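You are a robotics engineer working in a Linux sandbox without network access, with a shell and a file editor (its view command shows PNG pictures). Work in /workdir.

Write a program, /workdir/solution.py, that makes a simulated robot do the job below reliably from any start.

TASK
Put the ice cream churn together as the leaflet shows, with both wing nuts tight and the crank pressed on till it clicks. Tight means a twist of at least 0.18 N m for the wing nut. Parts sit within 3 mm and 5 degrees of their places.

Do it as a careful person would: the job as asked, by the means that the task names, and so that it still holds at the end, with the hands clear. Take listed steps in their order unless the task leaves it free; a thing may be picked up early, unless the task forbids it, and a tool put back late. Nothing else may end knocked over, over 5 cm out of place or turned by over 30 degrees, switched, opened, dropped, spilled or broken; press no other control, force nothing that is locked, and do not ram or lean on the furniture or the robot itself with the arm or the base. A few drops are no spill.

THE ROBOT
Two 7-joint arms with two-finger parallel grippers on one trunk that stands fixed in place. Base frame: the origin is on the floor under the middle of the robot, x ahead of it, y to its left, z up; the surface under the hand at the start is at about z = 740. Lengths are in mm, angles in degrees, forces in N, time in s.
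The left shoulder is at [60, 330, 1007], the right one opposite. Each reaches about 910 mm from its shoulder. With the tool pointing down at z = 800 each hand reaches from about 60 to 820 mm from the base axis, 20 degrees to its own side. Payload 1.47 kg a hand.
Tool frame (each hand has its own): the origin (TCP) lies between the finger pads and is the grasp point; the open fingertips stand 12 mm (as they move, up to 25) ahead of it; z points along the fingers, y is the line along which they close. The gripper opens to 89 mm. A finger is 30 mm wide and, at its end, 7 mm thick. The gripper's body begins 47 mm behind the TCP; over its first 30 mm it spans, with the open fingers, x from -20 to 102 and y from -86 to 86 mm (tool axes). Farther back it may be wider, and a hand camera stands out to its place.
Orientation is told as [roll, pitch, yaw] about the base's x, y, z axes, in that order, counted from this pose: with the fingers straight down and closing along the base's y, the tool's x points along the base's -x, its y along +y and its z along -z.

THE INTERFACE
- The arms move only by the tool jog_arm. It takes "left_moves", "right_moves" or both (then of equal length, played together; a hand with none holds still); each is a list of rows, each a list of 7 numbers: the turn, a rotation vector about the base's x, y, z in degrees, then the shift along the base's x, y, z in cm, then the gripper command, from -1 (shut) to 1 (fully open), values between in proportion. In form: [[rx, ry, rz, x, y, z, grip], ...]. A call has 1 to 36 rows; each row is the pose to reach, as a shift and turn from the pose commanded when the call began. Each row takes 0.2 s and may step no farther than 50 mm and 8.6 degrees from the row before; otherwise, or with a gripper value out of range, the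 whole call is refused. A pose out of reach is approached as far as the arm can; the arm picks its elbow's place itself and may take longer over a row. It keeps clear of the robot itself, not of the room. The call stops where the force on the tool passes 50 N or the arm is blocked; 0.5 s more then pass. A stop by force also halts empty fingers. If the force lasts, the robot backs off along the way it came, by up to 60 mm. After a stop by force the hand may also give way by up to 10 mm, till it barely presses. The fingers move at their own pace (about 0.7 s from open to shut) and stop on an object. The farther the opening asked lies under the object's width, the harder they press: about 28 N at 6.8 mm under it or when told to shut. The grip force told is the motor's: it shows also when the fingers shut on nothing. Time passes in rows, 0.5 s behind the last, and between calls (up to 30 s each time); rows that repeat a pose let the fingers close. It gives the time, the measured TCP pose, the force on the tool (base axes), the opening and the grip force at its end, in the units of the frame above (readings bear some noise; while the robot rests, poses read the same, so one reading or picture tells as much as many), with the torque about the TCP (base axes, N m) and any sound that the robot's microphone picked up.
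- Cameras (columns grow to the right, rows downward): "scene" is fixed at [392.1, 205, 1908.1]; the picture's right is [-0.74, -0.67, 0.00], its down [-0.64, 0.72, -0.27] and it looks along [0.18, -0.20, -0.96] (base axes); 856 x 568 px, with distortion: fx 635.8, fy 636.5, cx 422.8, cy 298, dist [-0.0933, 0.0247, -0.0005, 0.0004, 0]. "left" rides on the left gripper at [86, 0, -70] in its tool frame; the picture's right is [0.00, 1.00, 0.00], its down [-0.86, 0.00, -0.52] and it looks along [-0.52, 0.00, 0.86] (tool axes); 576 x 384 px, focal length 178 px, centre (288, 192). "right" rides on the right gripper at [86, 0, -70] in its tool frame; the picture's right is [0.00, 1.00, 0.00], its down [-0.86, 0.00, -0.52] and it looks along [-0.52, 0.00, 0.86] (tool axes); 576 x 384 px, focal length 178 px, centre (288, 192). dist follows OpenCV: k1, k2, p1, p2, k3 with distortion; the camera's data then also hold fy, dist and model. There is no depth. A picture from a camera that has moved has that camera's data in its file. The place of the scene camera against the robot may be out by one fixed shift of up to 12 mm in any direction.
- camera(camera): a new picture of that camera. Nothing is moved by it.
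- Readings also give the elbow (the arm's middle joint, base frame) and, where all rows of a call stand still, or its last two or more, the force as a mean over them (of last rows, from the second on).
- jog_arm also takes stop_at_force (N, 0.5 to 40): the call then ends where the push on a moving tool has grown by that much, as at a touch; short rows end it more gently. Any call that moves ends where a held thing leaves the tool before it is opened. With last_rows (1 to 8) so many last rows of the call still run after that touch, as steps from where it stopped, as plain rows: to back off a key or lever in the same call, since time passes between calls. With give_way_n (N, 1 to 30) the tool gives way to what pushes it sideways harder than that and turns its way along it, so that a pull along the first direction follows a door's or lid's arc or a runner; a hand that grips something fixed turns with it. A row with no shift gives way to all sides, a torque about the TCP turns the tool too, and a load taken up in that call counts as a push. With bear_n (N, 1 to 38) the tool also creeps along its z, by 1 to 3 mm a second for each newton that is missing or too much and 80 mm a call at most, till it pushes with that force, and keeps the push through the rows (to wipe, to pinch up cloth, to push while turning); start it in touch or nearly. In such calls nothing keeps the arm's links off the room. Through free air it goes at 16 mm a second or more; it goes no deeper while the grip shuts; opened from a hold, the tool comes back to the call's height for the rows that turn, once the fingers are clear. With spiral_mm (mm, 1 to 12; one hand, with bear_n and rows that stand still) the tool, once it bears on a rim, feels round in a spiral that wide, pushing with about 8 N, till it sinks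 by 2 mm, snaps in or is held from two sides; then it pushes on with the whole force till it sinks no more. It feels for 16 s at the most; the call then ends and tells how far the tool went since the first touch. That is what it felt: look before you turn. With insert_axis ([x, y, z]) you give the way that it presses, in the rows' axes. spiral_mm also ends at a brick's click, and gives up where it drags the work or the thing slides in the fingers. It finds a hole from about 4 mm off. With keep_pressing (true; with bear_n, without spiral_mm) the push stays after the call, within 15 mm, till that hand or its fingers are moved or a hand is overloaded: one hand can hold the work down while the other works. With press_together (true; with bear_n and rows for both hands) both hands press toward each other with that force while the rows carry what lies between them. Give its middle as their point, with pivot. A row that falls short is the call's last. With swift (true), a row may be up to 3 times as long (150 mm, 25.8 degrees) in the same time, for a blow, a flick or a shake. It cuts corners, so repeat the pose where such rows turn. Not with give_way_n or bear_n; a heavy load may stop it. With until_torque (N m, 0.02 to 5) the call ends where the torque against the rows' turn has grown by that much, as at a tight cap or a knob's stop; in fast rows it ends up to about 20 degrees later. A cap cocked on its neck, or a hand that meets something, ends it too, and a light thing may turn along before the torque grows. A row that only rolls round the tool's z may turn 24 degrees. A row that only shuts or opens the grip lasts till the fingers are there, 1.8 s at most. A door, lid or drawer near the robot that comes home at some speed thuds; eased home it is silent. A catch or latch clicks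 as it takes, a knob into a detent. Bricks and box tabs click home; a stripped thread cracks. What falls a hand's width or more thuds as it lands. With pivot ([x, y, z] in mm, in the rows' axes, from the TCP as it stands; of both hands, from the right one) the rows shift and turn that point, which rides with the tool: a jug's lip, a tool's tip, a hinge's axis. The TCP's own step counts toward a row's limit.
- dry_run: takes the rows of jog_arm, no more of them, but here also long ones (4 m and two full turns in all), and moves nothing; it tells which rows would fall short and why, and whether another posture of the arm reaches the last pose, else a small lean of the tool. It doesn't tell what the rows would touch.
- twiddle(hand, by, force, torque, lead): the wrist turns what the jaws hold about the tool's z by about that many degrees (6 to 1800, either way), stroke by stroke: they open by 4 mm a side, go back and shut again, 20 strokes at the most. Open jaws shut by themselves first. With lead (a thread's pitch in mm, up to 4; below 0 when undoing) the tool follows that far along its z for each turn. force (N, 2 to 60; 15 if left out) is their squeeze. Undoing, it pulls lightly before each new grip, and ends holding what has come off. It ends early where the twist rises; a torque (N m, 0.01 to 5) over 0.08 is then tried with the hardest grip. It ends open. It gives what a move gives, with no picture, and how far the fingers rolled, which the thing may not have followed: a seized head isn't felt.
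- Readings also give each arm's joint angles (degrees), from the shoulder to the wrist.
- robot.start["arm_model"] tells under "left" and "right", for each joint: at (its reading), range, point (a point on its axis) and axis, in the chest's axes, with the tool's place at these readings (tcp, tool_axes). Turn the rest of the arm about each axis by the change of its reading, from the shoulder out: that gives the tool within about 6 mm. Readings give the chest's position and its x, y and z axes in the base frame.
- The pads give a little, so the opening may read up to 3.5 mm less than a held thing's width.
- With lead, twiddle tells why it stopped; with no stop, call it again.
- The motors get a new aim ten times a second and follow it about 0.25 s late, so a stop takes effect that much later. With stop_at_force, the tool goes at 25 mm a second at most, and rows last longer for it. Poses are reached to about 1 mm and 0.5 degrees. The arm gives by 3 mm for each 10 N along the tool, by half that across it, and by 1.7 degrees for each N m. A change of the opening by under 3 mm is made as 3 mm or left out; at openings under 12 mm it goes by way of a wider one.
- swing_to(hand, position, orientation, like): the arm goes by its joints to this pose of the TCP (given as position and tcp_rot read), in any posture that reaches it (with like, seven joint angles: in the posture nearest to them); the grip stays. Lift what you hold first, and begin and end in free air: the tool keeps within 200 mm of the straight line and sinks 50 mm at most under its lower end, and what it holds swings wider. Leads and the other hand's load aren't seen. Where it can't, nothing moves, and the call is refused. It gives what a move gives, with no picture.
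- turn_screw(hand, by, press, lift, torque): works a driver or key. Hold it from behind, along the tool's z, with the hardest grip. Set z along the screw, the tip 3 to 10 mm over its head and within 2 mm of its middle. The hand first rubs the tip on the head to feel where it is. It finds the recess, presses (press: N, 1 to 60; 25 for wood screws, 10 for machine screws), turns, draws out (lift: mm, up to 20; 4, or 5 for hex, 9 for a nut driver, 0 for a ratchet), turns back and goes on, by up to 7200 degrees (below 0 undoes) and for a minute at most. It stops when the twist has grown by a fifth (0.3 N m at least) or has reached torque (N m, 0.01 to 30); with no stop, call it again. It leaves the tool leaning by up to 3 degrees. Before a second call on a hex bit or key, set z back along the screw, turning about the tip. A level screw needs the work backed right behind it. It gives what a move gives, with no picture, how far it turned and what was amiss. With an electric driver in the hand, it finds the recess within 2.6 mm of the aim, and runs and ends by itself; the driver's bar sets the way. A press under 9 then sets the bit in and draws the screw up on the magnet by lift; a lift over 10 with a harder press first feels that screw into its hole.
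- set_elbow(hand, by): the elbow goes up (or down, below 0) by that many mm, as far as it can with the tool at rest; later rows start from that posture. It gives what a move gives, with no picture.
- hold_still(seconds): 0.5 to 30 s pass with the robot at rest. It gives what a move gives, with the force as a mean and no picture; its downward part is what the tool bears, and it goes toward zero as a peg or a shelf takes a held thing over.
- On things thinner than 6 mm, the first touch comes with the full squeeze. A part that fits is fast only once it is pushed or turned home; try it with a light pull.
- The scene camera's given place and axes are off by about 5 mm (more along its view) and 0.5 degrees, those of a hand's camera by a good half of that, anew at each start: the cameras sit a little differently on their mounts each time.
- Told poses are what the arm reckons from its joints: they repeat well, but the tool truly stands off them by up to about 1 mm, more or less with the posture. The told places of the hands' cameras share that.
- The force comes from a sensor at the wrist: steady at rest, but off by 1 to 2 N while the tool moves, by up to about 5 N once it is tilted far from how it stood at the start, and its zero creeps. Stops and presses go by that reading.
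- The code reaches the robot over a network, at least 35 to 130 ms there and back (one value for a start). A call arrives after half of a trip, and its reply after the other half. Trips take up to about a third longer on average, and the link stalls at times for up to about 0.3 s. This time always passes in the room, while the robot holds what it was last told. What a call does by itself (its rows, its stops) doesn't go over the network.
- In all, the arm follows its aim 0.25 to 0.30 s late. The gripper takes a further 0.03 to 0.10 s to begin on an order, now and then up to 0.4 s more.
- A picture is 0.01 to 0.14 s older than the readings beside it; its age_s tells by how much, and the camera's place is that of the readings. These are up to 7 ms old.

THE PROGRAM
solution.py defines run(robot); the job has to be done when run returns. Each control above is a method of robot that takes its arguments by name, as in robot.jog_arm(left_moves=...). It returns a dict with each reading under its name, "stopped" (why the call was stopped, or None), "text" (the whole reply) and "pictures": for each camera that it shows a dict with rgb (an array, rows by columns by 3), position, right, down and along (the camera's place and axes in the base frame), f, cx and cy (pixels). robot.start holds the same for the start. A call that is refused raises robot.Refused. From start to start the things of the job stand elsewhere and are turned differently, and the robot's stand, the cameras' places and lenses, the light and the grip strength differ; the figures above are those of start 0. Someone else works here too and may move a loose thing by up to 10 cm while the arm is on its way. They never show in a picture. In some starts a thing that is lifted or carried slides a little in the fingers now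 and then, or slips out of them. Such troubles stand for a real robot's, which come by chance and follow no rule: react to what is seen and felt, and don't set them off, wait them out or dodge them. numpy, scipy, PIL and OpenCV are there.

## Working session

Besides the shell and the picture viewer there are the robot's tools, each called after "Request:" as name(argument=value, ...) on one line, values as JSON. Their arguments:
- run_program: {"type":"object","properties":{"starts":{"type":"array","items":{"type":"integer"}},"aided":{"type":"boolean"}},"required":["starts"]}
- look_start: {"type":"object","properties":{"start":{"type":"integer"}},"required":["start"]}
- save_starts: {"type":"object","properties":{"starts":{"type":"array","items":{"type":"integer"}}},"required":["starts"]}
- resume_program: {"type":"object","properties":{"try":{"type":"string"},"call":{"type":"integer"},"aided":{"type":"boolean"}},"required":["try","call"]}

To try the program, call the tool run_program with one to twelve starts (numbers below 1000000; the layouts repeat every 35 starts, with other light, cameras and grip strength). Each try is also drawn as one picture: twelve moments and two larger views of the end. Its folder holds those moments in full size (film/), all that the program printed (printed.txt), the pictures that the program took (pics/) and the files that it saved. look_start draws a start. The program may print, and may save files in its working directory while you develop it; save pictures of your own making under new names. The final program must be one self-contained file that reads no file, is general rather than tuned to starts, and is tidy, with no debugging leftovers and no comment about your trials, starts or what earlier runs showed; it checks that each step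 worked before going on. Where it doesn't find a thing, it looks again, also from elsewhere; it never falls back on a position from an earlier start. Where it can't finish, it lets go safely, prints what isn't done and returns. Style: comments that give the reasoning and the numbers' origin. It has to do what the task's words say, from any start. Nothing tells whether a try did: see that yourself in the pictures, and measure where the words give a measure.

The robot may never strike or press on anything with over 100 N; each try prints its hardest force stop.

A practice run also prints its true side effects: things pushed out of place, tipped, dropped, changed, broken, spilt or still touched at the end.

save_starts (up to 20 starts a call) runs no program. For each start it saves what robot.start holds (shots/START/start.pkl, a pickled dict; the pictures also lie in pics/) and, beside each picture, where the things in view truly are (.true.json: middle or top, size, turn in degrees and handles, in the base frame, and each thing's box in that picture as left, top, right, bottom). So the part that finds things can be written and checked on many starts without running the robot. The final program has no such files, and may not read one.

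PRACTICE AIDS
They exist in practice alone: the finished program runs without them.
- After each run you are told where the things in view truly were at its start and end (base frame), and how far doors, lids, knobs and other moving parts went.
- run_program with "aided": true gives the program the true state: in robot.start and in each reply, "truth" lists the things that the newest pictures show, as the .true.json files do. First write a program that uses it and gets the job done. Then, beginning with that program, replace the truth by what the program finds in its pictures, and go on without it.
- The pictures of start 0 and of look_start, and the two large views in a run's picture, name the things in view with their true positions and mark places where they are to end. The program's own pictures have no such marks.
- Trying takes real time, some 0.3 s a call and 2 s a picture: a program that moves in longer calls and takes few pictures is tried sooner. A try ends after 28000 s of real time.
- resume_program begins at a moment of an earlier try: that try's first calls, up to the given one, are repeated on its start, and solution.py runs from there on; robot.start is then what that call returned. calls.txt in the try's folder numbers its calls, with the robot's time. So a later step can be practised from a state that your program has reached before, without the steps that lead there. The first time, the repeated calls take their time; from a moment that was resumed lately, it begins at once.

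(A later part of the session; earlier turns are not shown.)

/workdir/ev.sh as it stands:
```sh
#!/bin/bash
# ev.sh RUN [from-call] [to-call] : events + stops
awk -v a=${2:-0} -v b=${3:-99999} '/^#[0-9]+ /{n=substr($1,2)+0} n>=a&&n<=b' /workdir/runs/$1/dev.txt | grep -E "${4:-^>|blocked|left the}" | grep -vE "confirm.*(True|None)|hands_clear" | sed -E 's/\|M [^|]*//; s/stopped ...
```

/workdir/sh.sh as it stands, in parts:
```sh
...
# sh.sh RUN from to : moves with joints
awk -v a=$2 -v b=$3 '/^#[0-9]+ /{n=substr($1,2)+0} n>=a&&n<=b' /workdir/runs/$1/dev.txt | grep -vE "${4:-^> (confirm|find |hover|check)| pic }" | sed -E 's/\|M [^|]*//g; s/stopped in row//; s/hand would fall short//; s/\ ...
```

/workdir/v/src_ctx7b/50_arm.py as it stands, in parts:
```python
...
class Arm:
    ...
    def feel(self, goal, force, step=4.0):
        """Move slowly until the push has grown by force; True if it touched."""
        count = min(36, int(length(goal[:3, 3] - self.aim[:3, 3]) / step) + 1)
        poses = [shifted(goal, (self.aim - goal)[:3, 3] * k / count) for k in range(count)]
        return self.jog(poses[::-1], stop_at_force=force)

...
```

View /workdir/v/m.png

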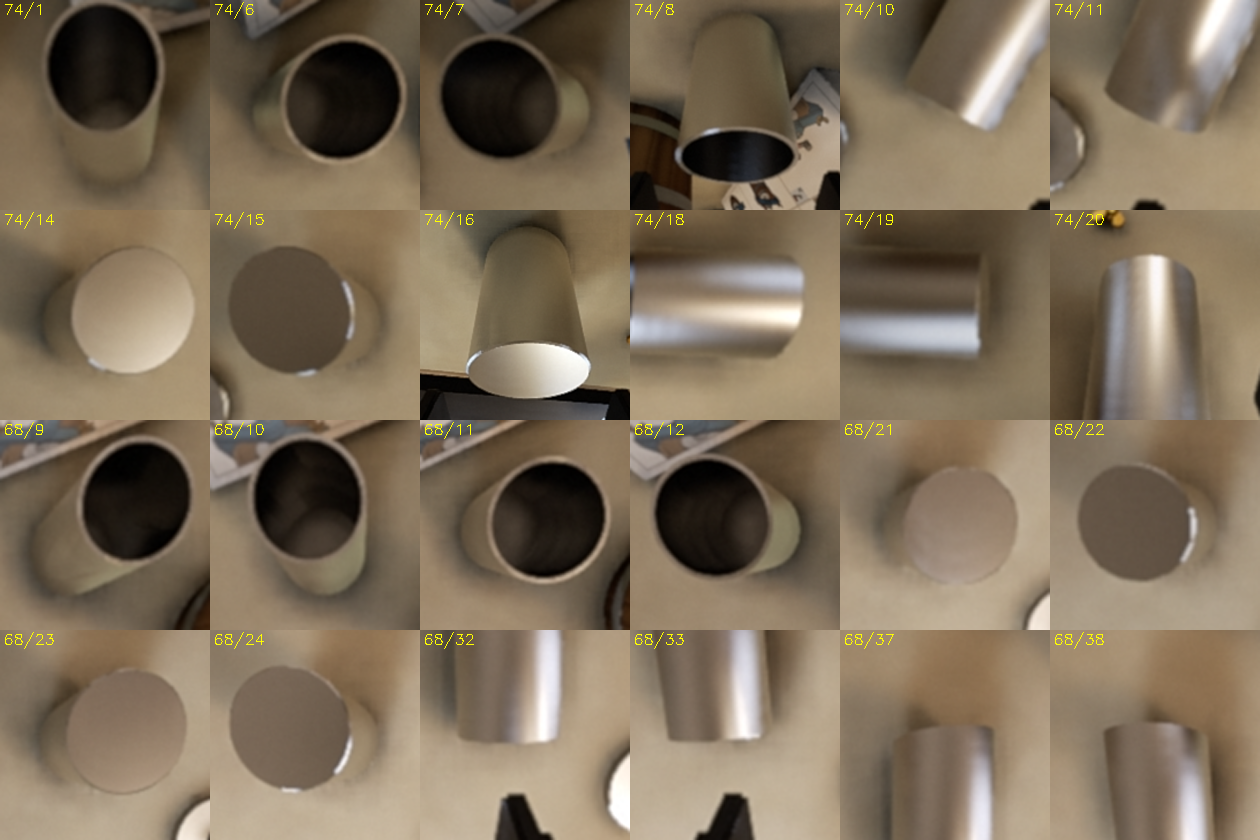

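```bash
cd /workdir; for r in 028_start79 026_start87 028_start58 026_start57 028_start68 028_start72 028_start80 028_start73; do echo == $r; tac runs/$r/dev.txt | awk '/check_hold crank/{print; exit} {print}' | tac | grep -E "check_hold|confirm pail|stop_at|find_off|misfit" | sed -E 's/\|J [^|]*//; s/stopped in row//; s/pinch moved.*agree//; s/max.* d .* err/err/; s/stop_at_force//; s/ .(right|left) hand.: FORCE;//' | cut -c1-150; done
```

```text
== 028_start79
> check_hold crank  0.69 err -1.5 -4.8 -6.8 t5 y-90 
> confirm pail True err -0.3 -0.1 0.3 t0 y-89 
#517 952 r 11 {'': 7}|p 672.2 -48.5 947.5|a 59.5 15.2 0.0|F -1.7 -0.7 -1.1|M 0.02 -0.13 -0.04|o 23.5|  11  
#518 958 r 24 {'': 15}|p 671.7 -48.9 941.1|a 59.6 14.9 -0.2|F -3.3 -2.9 1.7|M 0.01 -0.16 -0.06|o 23.5|  
#519 958 r 1 {'': 7}|p 671.7 -48.8 941.1|a 59.5 14.9 -0.2|F -3.7 -4.8 2.9|M 0.03 -0.13 -0.04|o 23.5|  
#521 962 r 14 {'': 15}|p 671.6 -48.9 939.8|a 59.6 15.0 -0.4|F -7.7 -6.8 13.3|M -0.15 0.01 -0.06|o 23.5|  
#522 967 r 18 {'': 24}|p 672.3 -47.4 935.5|a 59.7 15.3 -0.7|F -8.5 -7.5 22.1|M -0.21 0.12 0.05|o 23.5|  {'heard': 'snap'}
> find_off_table crank True n17 (670.3 -52.5 905.7) yaw-92 lean0.7 0.71 err 0.1 -3.3 -0.9 t0 y-92 
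> misfit crank 0.64 local (1.5 0.6 -1.6) yaw-3 lean0.7 err 0.1 -3.3 -0.9 t0 y-92 
== 026_start87
> check_hold crank  0.74 err -1.1 -0.4 -1.0 t1 y-90 
> confirm pail True err -0.1 -0.0 0.1 t0 y-89 
#496 913 l 11 {'': 7}|p 656.5 -1.6 946.4|a -39.8 11.7 1.2|F 0.1 -0.6 -1.2|M 0.08 0.01 0.01|o 23.7|  8  
#497 918 l 24 {'': 15}|p 655.5 -0.8 937.7|a -40.0 11.8 1.1|F -5.1 0.9 4.9|M -0.04 0.22 0.00|o 24.0|  
#498 919 l 1 {'': 7}|p 655.5 -0.8 937.7|a -40.0 11.8 1.1|F -4.3 -0.3 4.2|M -0.14 0.11 0.06|o 24.0|  
#500 924 l 14 {'': 15}|p 655.6 -0.9 937.6|a -39.8 11.9 1.2|F -9.8 2.1 15.4|M -0.05 0.30 0.02|o 24.0|  
#501 928 l 18 {'': 24}|p 655.2 -1.0 936.6|a -39.8 12.4 0.9|F -16.3 4.8 28.6|M -0.11 0.47 -0.01|o 24.0|  {'heard': 'snap'}
> find_off_table crank True n12 (656.3 -1.7 905.3) yaw-94 lean1.4 0.72 err -0.4 -0.2 -1.0 t0 y-93 
> misfit crank 0.91 local (0.7 0.4 -1.8) yaw-5 lean1.4 err -0.4 -0.2 -1.0 t0 y-93 
== 028_start58
> check_hold crank  0.73 err -1.2 -1.8 -0.7 t1 y-90 
> confirm pail True err 0.7 0.5 0.1 t0 y-90 
#775 1402 r 11 {'': 7}|p 651.3 -92.6 947.5|a 2.7 9.7 -1.4|F -0.8 -0.1 -0.5|M -0.03 -0.08 0.00|o 24.0|  8  
#776 1407 r 24 {'': 15}|p 651.5 -93.8 937.0|a 1.8 9.7 -1.7|F -4.1 -4.3 6.2|M -0.13 -0.08 -0.28|o 24.0|  {'heard': 'snap'}
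#777 1408 r 1 {'': 7}|p 651.5 -93.8 937.0|a 1.8 9.7 -1.7|F -3.5 -5.2 6.4|M -0.12 -0.05 -0.23|o 24.0|  
> find_off_table crank True n17 (654.9 -94.3 906.0) yaw-88 lean0.5 0.74 err 0.5 -1.3 -1.0 t0 y-87 
> misfit crank 0.60 local (-0.2 0.2 -1.0) yaw3 lean0.5 err 0.5 -1.3 -1.0 t0 y-87 
== 026_start57
> check_hold crank  0.58 err -0.7 -2.2 -0.8 t1 y-88 
> confirm pail True err 0.1 -0.9 -0.0 t0 y-89 
#561 1051 r 11 {'': 7}|p 607.6 -48.9 947.3|a 1.4 4.7 -0.5|F -0.4 -0.4 -0.4|M 0.06 0.13 -0.02|o 24.1|  8  
#562 1057 r 24 {'': 15}|p 607.6 -48.8 938.8|a 1.2 5.1 -0.2|F -2.6 -2.4 8.1|M 0.04 0.20 -0.08|o 24.1|  
#563 1057 r 1 {'': 7}|p 607.6 -48.9 938.8|a 1.7 5.1 -0.2|F -4.1 -2.0 8.5|M 0.03 0.21 -0.06|o 24.1|  
#565 1062 r 14 {'': 15}|p 607.6 -48.9 938.7|a 1.8 5.2 -0.2|F -4.9 -3.9 13.2|M -0.03 0.28 -0.01|o 24.1|  
#566 1066 r 18 {'': 24}|p 607.1 -49.0 937.7|a 1.7 5.5 -0.5|F -12.0 -8.1 28.1|M -0.35 0.51 -0.07|o 24.1|  {'heard': 'snap'}
> find_off_table crank True n12 (605.6 -50.4 904.2) yaw-86 lean2.8 0.65 err -0.4 -1.3 -1.4 t0 y-87 
> misfit crank 1.32 local (0.5 -1.5 -2.8) yaw3 lean2.8 err -0.4 -1.3 -1.4 t0 y-87 
== 028_start68
> check_hold crank  0.67 err -1.2 -2.7 -0.1 t0 y-88 
> confirm pail True err 0.7 -0.6 0.1 t0 y-90 
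#684 1178 r 11 {'': 7}|p 604.4 -98.0 949.9|a 0.6 6.5 -1.5|F 1.1 0.3 0.5|M -0.03 0.14 0.00|o 24.2|  7  
#685 1184 r 24 {'': 15}|p 604.7 -100.6 939.0|a 0.2 6.5 -1.5|F -1.3 -4.9 8.1|M -0.09 0.14 -0.07|o 24.2|  
#686 1184 r 1 {'': 7}|p 604.7 -100.6 939.0|a 0.5 6.4 -1.5|F -0.3 -3.5 8.6|M -0.18 0.05 -0.05|o 24.2|  
#688 1190 r 14 {'': 15}|p 605.1 -101.3 938.8|a 0.7 6.5 -1.4|F -1.1 0.3 14.4|M -0.18 0.18 -0.01|o 24.2|  
#689 1194 r 18 {'': 24}|p 604.9 -100.9 937.9|a 0.6 6.8 -1.7|F -10.4 -4.2 31.6|M -0.44 0.47 -0.10|o 24.2|  {'heard': 'snap'}
> find_off_table crank True n17 (606.5 -102.1 907.4) yaw-89 lean0.4 0.68 err -0.2 -2.2 0.2 t0 y-88 
> misfit crank 0.31 local (0.5 0.7 0.3) yaw1 lean0.4 err -0.2 -2.2 0.2 t0 y-88 
== 028_start72
> check_hold crank  0.71 err -2.0 -2.8 -1.4 t0 y-90 
> confirm pail True err -0.2 -0.6 0.1 t0 y-91 
#746 1267 l 11 {'': 7}|p 606.5 -100.8 939.3|a -20.2 8.5 -0.5|F -2.1 -1.3 4.4|M 0.21 -0.10 0.02|o 23.6|  
#747 1270 l 14 {'': 15}|p 606.7 -101.2 939.0|a -20.2 8.9 -0.9|F -4.3 1.2 15.6|M 0.14 -0.02 0.01|o 23.6|  
#748 1274 l 18 {'': 24}|p 606.8 -101.1 937.1|a -20.3 9.1 -1.2|F -8.9 5.9 27.9|M 0.18 0.24 -0.10|o 23.6|  {'heard': 'snap'}
> find_off_table crank True n17 (605.1 -101.2 905.8) yaw-90 lean1.1 0.78 err -0.8 -1.8 -0.6 t0 y-89 
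> misfit crank 0.47 local (0.6 0.3 -1.2) yaw1 lean1.1 err -0.8 -1.8 -0.6 t0 y-89 
== 028_start80
> check_hold crank  0.70 err -0.0 0.2 -1.2 t1 y-92 
> confirm pail True err -0.3 -0.4 0.2 t0 y-92 
#430 819 l 11 {'': 7}|p 605.5 102.3 938.0|a -109.6 5.2 -0.7|F -1.6 1.1 5.9|M -0.18 -0.23 0.00|o 23.7|  
#431 822 l 14 {'': 15}|p 605.3 102.0 937.4|a -109.6 5.3 -0.5|F -6.3 2.5 18.2|M -0.07 -0.05 -0.04|o 23.7|  
#432 827 l 18 {'': 24}|p 605.3 102.1 934.3|a -109.7 5.7 0.0|F -14.1 5.0 31.5|M -0.22 0.02 -0.07|o 23.7|  {'heard': 'snap'}
> find_off_table crank True n17 (604.4 100.0 906.4) yaw-90 lean2.0 0.82 err -0.9 -0.5 0.0 t0 y-90 
> misfit crank 0.39 local (0.5 0.7 -0.8) yaw2 lean2.0 err -0.9 -0.5 0.0 t0 y-90 
== 028_start73
> check_hold crank  0.65 err 0.3 -2.3 -2.6 t2 y-90 
> confirm pail True err -0.4 0.0 -0.1 t0 y-91 
#450 847 r 11 {'': 7}|p 655.0 -99.9 939.2|a 109.7 4.1 -0.8|F 1.0 -2.2 5.0|M -0.20 0.22 0.02|o 23.7|  
#451 850 r 14 {'': 15}|p 655.0 -100.3 937.1|a 109.7 4.0 -0.8|F -2.8 -4.5 16.7|M -0.36 0.43 0.02|o 23.7|  {'heard': 'snap'}
> find_off_table crank True n17 (655.3 -100.3 905.2) yaw-90 lean2.5 0.83 err -0.2 -1.4 -0.6 t0 y-90 
> misfit crank 0.77 local (0.3 0.7 -1.8) yaw1 lean2.5 err -0.2 -1.4 -0.6 t0 y-90 
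```

```bash
cd /workdir; for s in 70 72; do echo "== $s"; grep -B9 -E '>!! .*did not close' runs/028_start$s/dev.txt | grep -vE ' pic |dry' | sed -E 's/\|[MJ] [^|]*//g; s/stopped in row//; s/(right|left) wing //' | cut -c1-150; done; echo; W=150 ./ev.sh 028_start75 1 9999 '^>' | grep -v 'confirm' | awk '/advance ===== dasher/{p=1} /advance ===== lid/{p=0} p'
```

```text
== 70
#346 623 l 1 |p 450.9 148.0 939.6|a -14.3 20.4 0.0|F 0.3 0.2 -0.5|o 49.6|  
#348 625 l 7 |p 541.0 206.7 793.1|a 2.7 0.3 0.3|F 0.1 0.2 -0.3|o 49.6|  
> confirm nut True max0.63 last0.63 d 0.3 0.7 0.2 err -0.8 1.3 0.0 t90 y92 
> hover True roll17 (528.0 205.8 747.0) yaw92 lean90.0 
#350 627 l 2 |p 542.0 206.7 793.5|a 2.2 0.3 0.3|F 0.1 0.2 -0.4|o 49.6|  
#351 631 l 18 {'stop_at_force': 4}|p 541.8 206.6 762.5|a 2.2 0.3 0.3|F -0.3 0.1 -0.1|o 49.6|  18 (left hand): FORCE;  
#352 632 l 2 |p 541.8 206.5 765.0|a 2.2 0.3 0.3|F -0.1 0.1 -0.3|o 49.6|  
#353 634 l 1 |p 544.8 205.7 773.7|a 2.2 0.8 -0.1|F -2.0 -1.0 13.3|o 15.2|  
>!! nut: the fingers did not close on it
--
#431 751 l 1 |p 343.0 76.7 938.6|a -29.9 20.0 0.0|F 0.1 0.4 -0.2|o 50.0|  
#433 753 l 8 |p 446.5 113.0 793.0|a -0.0 0.0 0.1|F 0.2 0.2 -0.1|o 50.0|  
> confirm nut True max0.64 last0.64 d 0.3 0.5 0.1 err -0.1 0.2 0.0 t90 y90 
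> hover True roll17 (431.7 113.1 747.0) yaw90 lean90.0 
#435 755 l 2 |p 446.4 112.9 793.2|a -0.1 0.1 0.0|F 0.2 0.2 -0.1|o 50.0|  
#436 759 l 18 {'stop_at_force': 4}|p 447.0 113.7 762.4|a -0.1 0.1 0.0|F 0.1 0.0 -0.1|o 50.0|  18 (left hand): FORCE;  
#437 760 l 2 |p 446.9 113.6 764.2|a -0.0 0.1 0.0|F -0.1 0.2 -0.3|o 50.0|  
#438 762 l 1 |p 448.5 111.6 771.7|a 0.0 -0.0 -0.5|F 0.1 -1.5 12.0|o 13.6|  
>!! nut: the fingers did not close on it
== 72
#296 471 l 1 |p 414.1 162.7 940.5|a -13.4 19.9 0.1|F -0.3 0.0 0.0|o 50.0|  
#298 473 l 8 |p 504.8 221.8 794.1|a -44.9 -0.2 0.1|F -0.1 -0.6 0.4|o 50.0|  
> confirm nut True max0.75 last0.75 d 0.1 -0.0 0.0 err -0.4 -0.7 -0.1 t90 y45 
> hover True roll-17 (494.6 233.1 746.9) yaw46 lean90.0 
#300 474 l 2 |p 504.9 221.9 794.3|a -44.2 -0.2 0.2|F 0.0 -0.1 0.2|o 50.0|  
#301 479 l 18 {'stop_at_force': 4}|p 505.2 222.6 762.2|a -44.2 -0.2 0.2|F 0.2 -0.4 0.8|o 50.4|  18 (left hand): FORCE;  
#302 480 l 2 |p 505.1 222.6 764.4|a -44.2 -0.2 0.2|F -0.2 -0.2 0.7|o 50.0|  
#303 481 l 1 |p 509.2 223.1 771.2|a -43.9 0.2 0.6|F -0.2 0.9 11.9|o 13.6|  
>!! nut: the fingers did not close on it

> advance ===== dasher #47
> find dasher False max0.42 last0.05 w(12,)  
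> plan dasher L11 l M c1.2 az-5 t5 r0>az-21 t5 px3 d13.0 w12 
> hover True roll0 (537.0 411.5 739.9) yaw14 lean0.0 
>!! dasher: it slipped out of the fingers
> advance ===== dasher #69
> look_for ===== dasher #69
> find dasher False max0.41 last0.01 w(250,)  [2s]
> find dasher False max0.49 last0.05 w(250,)  [4s]
> find_off_table dasher False n10  [3s]
> find dasher True max0.57 last0.15 w() (535.6 365.7 739.9) yaw20 lean0.0 err 0.6 -0.3 -0.1 t0 y21 [6s]
> find dasher False max0.33 last0.04 w(12,)  
> plan dasher L11 l M c1.1 az-11 t5 r0>az-32 t5 px3 d13.0 w12 
> hover True roll0 (534.3 366.1 739.9) yaw20 lean0.0 
> check_hold dasher pinch moved 2.5 -0.1 -4.8 turn -0.2 0.3 0.2 agree 0.41 err 1.5 -1.2 5.5 t0 y0 [2s]
> check_hold dasher pinch moved 1.8 0.6 -4.1 turn 0.3 -0.1 -0.2 agree 0.45 err 1.9 -2.6 8.6 t0 y0 
> check_hold dasher pinch moved -0.3 -0.3 -0.2 turn -0.1 -0.5 3.2 agree 0.45 err 2.2 -1.7 9.0 t1 y-3 [2s]
> check_hold dasher pinch moved 0.3 -0.1 -0.7 turn -0.1 -0.7 0.6 agree 0.46 err 2.8 -1.5 9.6 t0 y0 [2s]
> check_hold dasher pinch moved -0.5 -0.2 0.3 turn -0.3 -0.5 0.5 agree 0.43 err 1.8 -1.3 8.1 t1 y0 
> check_hold dasher pinch moved -0.3 -0.2 -0.5 turn -0.1 -0.2 -0.8 agree 0.43 err 2.4 -1.9 9.1 t1 y1 
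> check_hold dasher pinch moved -0.2 -0.1 2.2 turn -0.1 0.1 1.1 agree 0.42 err 2.4 -1.6 10.4 t0 y-1 
> check_hold dasher pinch moved -0.4 -0.3 1.4 turn -0.2 -0.8 2.0 agree 0.41 err 1.6 -1.7 8.4 t1 y-2 
> check_hold dasher pinch moved 0.0 0.3 1.1 turn 0.4 -1.5 1.8 agree 0.41 err 2.1 -1.0 6.8 t1 y-2 
> check_hold dasher pinch moved -0.3 0.1 -1.1 turn 0.3 -0.5 -3.7 agree 0.43 err 2.2 -1.5 7.2 t1 y4 [2s]
> check_hold dasher pinch moved 0.0 -0.3 0.5 turn -0.6 -1.0 3.1 agree 0.43 err 1.9 -0.7 6.1 t0 y-3 
> check_hold dasher pinch moved -4.9 -0.1 8.8 turn -0.0 -0.5 -1.0 agree 0.53 err -0.4 -0.3 -2.2 t0 y21 
>!! dasher: it does not go in
> advance ===== dasher #205
> find dasher False max0.32 last0.04 w(12,)  
> plan dasher L11 l M c1.3 az19 t5 r0>az-1 t5 px-0 d13.0 w12 
> hover True roll-0 (534.9 366.0 740.0) yaw19 lean0.1 
> check_hold dasher pinch moved -0.8 -0.1 1.7 turn -0.2 1.6 -0.8 agree 0.49 err 1.1 0.0 -2.3 t0 y1 
> check_hold dasher pinch moved 2.9 0.8 -1.1 turn 1.2 -3.0 -2.4 agree 0.41 err 1.4 -0.4 1.3 t1 y4 
> find_off_table dasher True n5 (601.9 -3.9 756.1) yaw1 lean1.6 0.50 err -0.2 -1.2 0.0 t0 y1 
> misfit dasher 0.76 local (3.5 -3.7 1.3) yaw91 lean1.6 err -0.2 -1.2 0.0 t0 y1 
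```

```bash
cd /workdir; W=150 ./ev.sh 028_start75 1 9999 '^>' | grep -v 'confirm\|w(12,)' | awk '/advance ===== Lnut/{p=1} /advance ===== crank/{p=0} p' | tail -48; grep -B7 'no free way' runs/028_start7[278]/dev.txt | grep -E 'dry' | sed -E 's/runs.028_start//; s/.dev.txt//; s/hand would fall short//; s/\(1 is at the shoulder\)//; s/another posture.*//' | awk 'NR%4==0'
```

```text
> plan Lnut L11 l lean90@562,198 c7.1 az22 t-35 r0>az-18 t4 px10 d4.1 w34 
>!! Lnut: it has been moved
> advance ===== Lnut #530
> look_for ===== Lnut #530
> find Lnut False max0.47 last0.24 w(250,)  [3s]
> find Lnut False max0.50 last0.22 w(250,)  [6s]
> find_off_table Lnut True n10 (500.3 164.3 750.7) yaw112 lean126.9 0.57 0.53 0.56 0.50 err 0.4 0.1 -2.0 t113 y113 
> plan Lnut L11 r lean90@496,-142 c4.1 az19 t25 r0>az19 t62 px-10 d4.5 w34 
> hover True roll3 (500.8 164.5 755.8) yaw112 lean126.9 
> check_hold Lnut pinch moved -0.3 -0.1 -0.3 turn -0.1 3.7 -0.1 agree 0.80 err -0.4 -0.4 2.4 t77 y110 
> advance ===== Lnut #572
> find_off_table Lnut True n1 (500.2 -140.3 744.0) yaw110 lean89.4 0.71 0.69 err -0.3 -0.6 -1.9 t113 y110 
> plan Lnut L11 l lean89@481,-236 c6.5 az-160 t-0 r0>az-135 t-0 px-0 d3.5 w34 [6s]
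>!! Lnut: it has been moved
> advance ===== Lnut #592
> look_for ===== Lnut #592
> find Lnut True max0.72 last0.35 w(250,) (500.4 -140.4 746.9) yaw109 lean90.0 err -0.1 -0.7 0.9 t113 y110 [3s]
> plan Lnut L11 r lean90@493,-138 c6.1 az20 t25 r0>az-0 t48 px-10 d2.1 w34 
> hover True roll-0 (502.0 -139.9 750.6) yaw111 lean113.0 
> check_hold Lnut pinch moved 0.1 0.0 1.0 turn 0.0 -3.9 0.0 agree 0.84 err -0.4 -0.2 0.2 t87 y90 
> advance ===== Lnut #624
> plan Lnut L11 r lean90@493,-138 c5.7 az0 t15 r0>az0 t38 px-7 d2.1 w34 
> hover True roll-0 (497.3 -137.9 750.5) yaw89 lean113.0 
> check_hold Lnut pinch moved -0.9 -0.1 1.5 turn 0.1 -2.4 -0.1 agree 0.84 err -0.2 0.3 -1.6 t90 y90 
> advance ===== Lnut #648
> plan Lnut L11 l M c7.6 az0 t-0 r0>az-26 t90 px-3 d6.3 w34 [2s]
> hover True roll-17 (494.9 -135.4 747.0) yaw90 lean90.0 
> check_hold Lnut pinch moved -2.0 0.2 0.5 turn -0.3 3.5 -0.6 agree 0.58 err 1.0 -0.9 -0.0 t1 y43 
> check_hold Lnut pinch moved 0.6 -0.2 -0.3 turn -0.0 -1.4 0.0 agree 0.63 err 0.5 -0.7 -0.3 t3 y43 
>!! Lnut: it slipped out of the fingers
> refused swing_to it found no way there; nothing moved
> advance ===== Lnut #684
> look_for ===== Lnut #684
> find_off_table Lnut False n9  
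> find Lnut False max0.00 last0.00 w(250,)  [3s]
> find_off_table Lnut False n9  
> find Lnut False max0.04 last0.00 w(250,)  [5s]
> find_off_table Lnut False n10  
> find Lnut False max0.38 last0.11 w()  [8s]
> find Lnut False max0.30 last0.11 w()  [35s]
> find Lnut False max0.24 last0.09 w()  [15s]
> find Lnut False max0.36 last0.14 w()  [87s]
>!! Lnut: the left wing nut is not to be seen
> advance ===== Lnut #746
> look_for ===== Lnut #746
> find_off_table Lnut True n9 (605.1 96.5 890.8) yaw-10 lean1.6 0.79 0.74 err 0.1 0.2 -0.0 t0 y-10 
> misfit Lnut 0.39 local (0.2 -0.7 -0.5) yaw80 lean1.7 err 0.1 0.2 -0.0 t0 y-10 
> tighten ===== Lnut #752
78-#222 dry 4 right : row 1.. (row 1: joint 5.. at its end ; short by 10.0 mm and 4.0 degrees; 
```

```bash
cd /workdir && ls && wc -l src/* && cat build.sh ed.py devtail.py x_job.py
```

```text
__pycache__
ad.sh
ba.py
build.sh
dev.py
devtail.py
ed.py
ev.sh
exp_four.py
geo.py
layouts.txt
lib.py
lm.py
mont.py
pails.py
pics
runs
sh.sh
shots
solution.py
src
start0
t1.py
t10.py
t11.py
t12.py
t13.py
t14.py
t15.py
t16.py
t17.py
t18.py
t19.py
t2.py
t20.py
t21.py
t3.py
t4.py
t5.py
t6.py
t7.py
t8.py
t9.py
t_over.py
v
x_drop.py
x_dry.py
x_job.py
x_survey.py
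   189 src/10_geometry.py
   165 src/20_models.py
   245 src/30_vision.py
   163 src/40_search.py
   238 src/45_room.py
   177 src/50_arm.py
    96 src/55_route.py
   202 src/60_plan.py
   542 src/70_job.py
  2017 total
#!/bin/bash
# build.sh [tail files...] : solution.py = src + tails
cd /workdir; cat src/[0-9]*.py "$@" > solution.py; python3 -c "import ast;ast.parse(open('solution.py').read())" && wc -l solution.py
def sub(f,a,b):
    f='/workdir/'+f; s=open(f).read(); assert s.count(a)==1,(f,a,s.count(a)); open(f,'w').write(s.replace(a,b))
def between(f,a,b,new):
    f='/workdir/'+f; s=open(f).read(); i=s.index(a); j=s.index(b,i) if b else len(s); open(f,'w').write(s[:i]+new+s[j:])
M,VI,SE,RO,AR,PL,JO=['src/'+n+'.py' for n in ('20_models','30_vision','40_search','45_room','50_arm','60_plan','70_job')]


# ======== DEV ONLY ========
import pickle as _pk, builtins as _bi, warnings as _w, time as _tm
_w.simplefilter('ignore'); np.set_printoptions(precision=1, suppress=True, linewidth=200)
_F = open('dev.txt', 'w'); _LOG = []
def note(*a): _bi.print(*a, file=_F, flush=True)
def _f(v, n=1): return ' '.join(f'{x:.{n}f}' for x in np.ravel(v))
class _Spy:
    def __init__(s, r): s.Refused = r.Refused; s.r = r; s.start = r.start; s.last = r.start; s.n = 0; s.truth = r.start.get('truth')
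    def __getattr__(s, name):
        f = getattr(s.r, name)
        def call(**k):
            try: L = f(**k)
            except s.Refused as e: note('> refused', name, e); raise
            s.n += 1
            if name == 'camera':
                P = dict(L['pictures'][k['camera']]); P['cam'] = k['camera']; P['tag'] = ''; P['truth'] = s.truth = L.get('truth'); P['call'] = s.n
                P['read'] = {a: b for a, b in s.last.items() if a not in ('pictures', 'text', 'arm_model', 'truth')}
                _LOG.append(P); note(f'#{s.n} pic', len(_LOG) - 1, k['camera'], '' if len(_LOG) > 1 else list(L))
            elif name == 'dry_run':
                if 'every row is in reach' not in L: note(f'#{s.n} dry', len(k.get('left_moves') or k['right_moves']), re.sub(r'(, \d+)+', '..', L['text'])[:200])
            else:
                s.last = L; h = k.get('hand') or ('left' if 'left_moves' in k else 'right')
                R = Rotation.from_euler('xyz', L[h + '_tcp_rot'], degrees=True).as_matrix() * (-1, 1, -1)
                ex = {a[:200]: str(b)[:200] for a, b in L.items() if not a.startswith(('stopped', 'left_', 'right_', 'chest', 'left joints', 'right joints')) and a not in ('t', 'text', 'pictures', 'truth', 'arm_model')}
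                op = {a: b for a, b in k.items() if not a.endswith('_moves') and a != 'hand'}
                note(f"#{s.n} {L['t']:.0f} {h[0]} {'' if name == 'jog_arm' else name}{len(k.get(h + '_moves', []))} {op or ''}|p {_f(L[h + '_position'])}|a {_f(angles_of(R))}|F {_f(L[h + '_wrist_force'])}|M {_f(L[h + '_moment'], 2)}|o {L[h + '_opening']}|J {_f(L[h + '_joint angles'], 0)}|",
                     (L['stopped'] or '')[:200].replace('the force on the tool changed by as much as was asked', 'FORCE').split('the commanded pose now')[0], ex or '')
            return L
        return call
def _save():
    for P in _LOG:
        if not isinstance(P['rgb'], bytes): P['rgb'] = cv2.imencode('.png', np.ascontiguousarray(P['rgb']))[1].tobytes()
    _pk.dump(_LOG, open('log.pkl', 'wb'))
_NAMES={'can':'cream can','dasher':'dasher','lid':'can lid','bridge':'gear bridge','right wing nut':'wing nut','left wing nut':'wing nut','crank':'crank','pail':'ice cream pail'}
_S=[None]
def _p(T): return '(%s) yaw%.0f lean%.1f'%(_f(T[:3,3]),azimuth(T[:3,0]),lean(T))
def _err(part,T):
    c=apply(T,{'crank':(32,0,22),'pail':(0,0,76)}.get(part.name,part.shape.middle)); ts=[t for t in (_S[0].truth or []) if t['name']==_NAMES[part.name]]
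    if not ts: return ''
    t=min(ts,key=lambda t:length(c-t['centre'])); return ' err %s t%s y%.0f'%(_f(c-t['centre']),t['tilt'],t['yaw'])
def _wrap(cls,name,before=None,after=None):
    f=getattr(cls,name)
    def g(s,*a,**k):
        t0=_tm.process_time(); b=before(s,*a,**k) if before else None
        if isinstance(b,str): note('>',name,b)
        r=f(s,*a,**k)
        if after: note('>',name,after(s,r,b,*a,**k),'[%.0fs]'%(_tm.process_time()-t0) if _tm.process_time()-t0>2 else '')
        return r
    setattr(cls,name,g)
def _desc(m):
    if not m: return 'NONE'
    a,b=angles_of(m.pick),angles_of(m.put); h=apply(inverse(m.put)@m.target,m.pinch.centre)
    return '%s %s c%.1f az%.0f t%.0f r%.0f>az%.0f t%.0f px%.0f d%.1f w%d'%(m.arm.side[0],'M' if m.mounts else 'lean%.0f@%.0f,%.0f'%(lean(m.target),*m.target[:2,3]),m.cost,a[0],a[1],a[2],b[0],b[1],h[0],tip_ahead(m.pinch.width)-h[2],m.pinch.width)
_marks=[]
_sup=support
def support(*a,**k):
    r=_sup(*a,**k); _marks.append(r); return r
def _mk():
    m=[x for x in _marks if x is not None]; last=m[-1] if m else -1; _marks.clear(); return 'max%.2f last%.2f'%(max(m,default=-1),last)
_wrap(Job,'plan',None,lambda s,r,b,p,c,l:f'{p.name} L{l} '+_desc(r))
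_wrap(Job,'make_way',None,lambda s,r,b,*a:str(r))
_wrap(Job,'hover',None,lambda s,r,b,p,m:f'{r is not None} roll{np.degrees(np.arcsin(p.pose[2,0])):.0f} '+_p(p.pose))
_wrap(Room,'find',None,lambda s,r,b,t,v,*a,**k:f"{t.name} {r} {_mk()} w{a[1:]} "+(_p(t.pose)+_err(t,t.pose) if r else ''))
_wrap(Room,'confirm',lambda s,t,*a,**k:t.pose,lambda s,r,b,t,*a,**k:f"{t.name} {r} {_mk()} d {_f((t.pose-b)[:3,3])}"+_err(t,t.pose))
_wrap(Room,'misfit',None,lambda s,r,b,p,T:f"{p.name} {r:.2f} local {_p(inverse(s.pail.pose@p.seat)@T)}"+_err(p,T))
_wrap(Room,'find_off_table',None,lambda s,r,b,p,v,g,*a:f"{p.name} {r} n{len(g)} "+(f'{_p(p.pose)} '+_f([agreement(p.shape,p.pose,w,[(PAIL_DEPTHS,s.pail.pose)])[0] for w in v],2)+_err(p,p.pose) if r else ''))
_wrap(Job,'slide_pail',lambda s,d:_f(d))
_wrap(Job,'check_hold',lambda s,a,v:a.hold,lambda s,r,b,a,v:f"{a.part.name} pinch moved {_f(apply(a.hold@inverse(b),(0,0,12))-(0,0,12))} turn {_f(turn_of((a.hold@inverse(b))[:3,:3]))} agree {agreement(a.part.shape,v.tool@a.hold,v)[0]:.2f}"+_err(a.part,v.tool@a.hold))
for _n in ('advance','tighten','look_for'): _wrap(Job,_n,lambda s,p:f'===== {p.name} #{_S[0].n}')
_wrap(Job,'hands_clear',lambda s:'')
def print(*a): note('>!!',*a); _bi.print(*a)
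_run=run
def run(robot):
    _S[0]=_Spy(robot)
    try: _run(_S[0])
    except Exception:
        import traceback; note('>!!',traceback.format_exc()); raise
    finally: _save()
```

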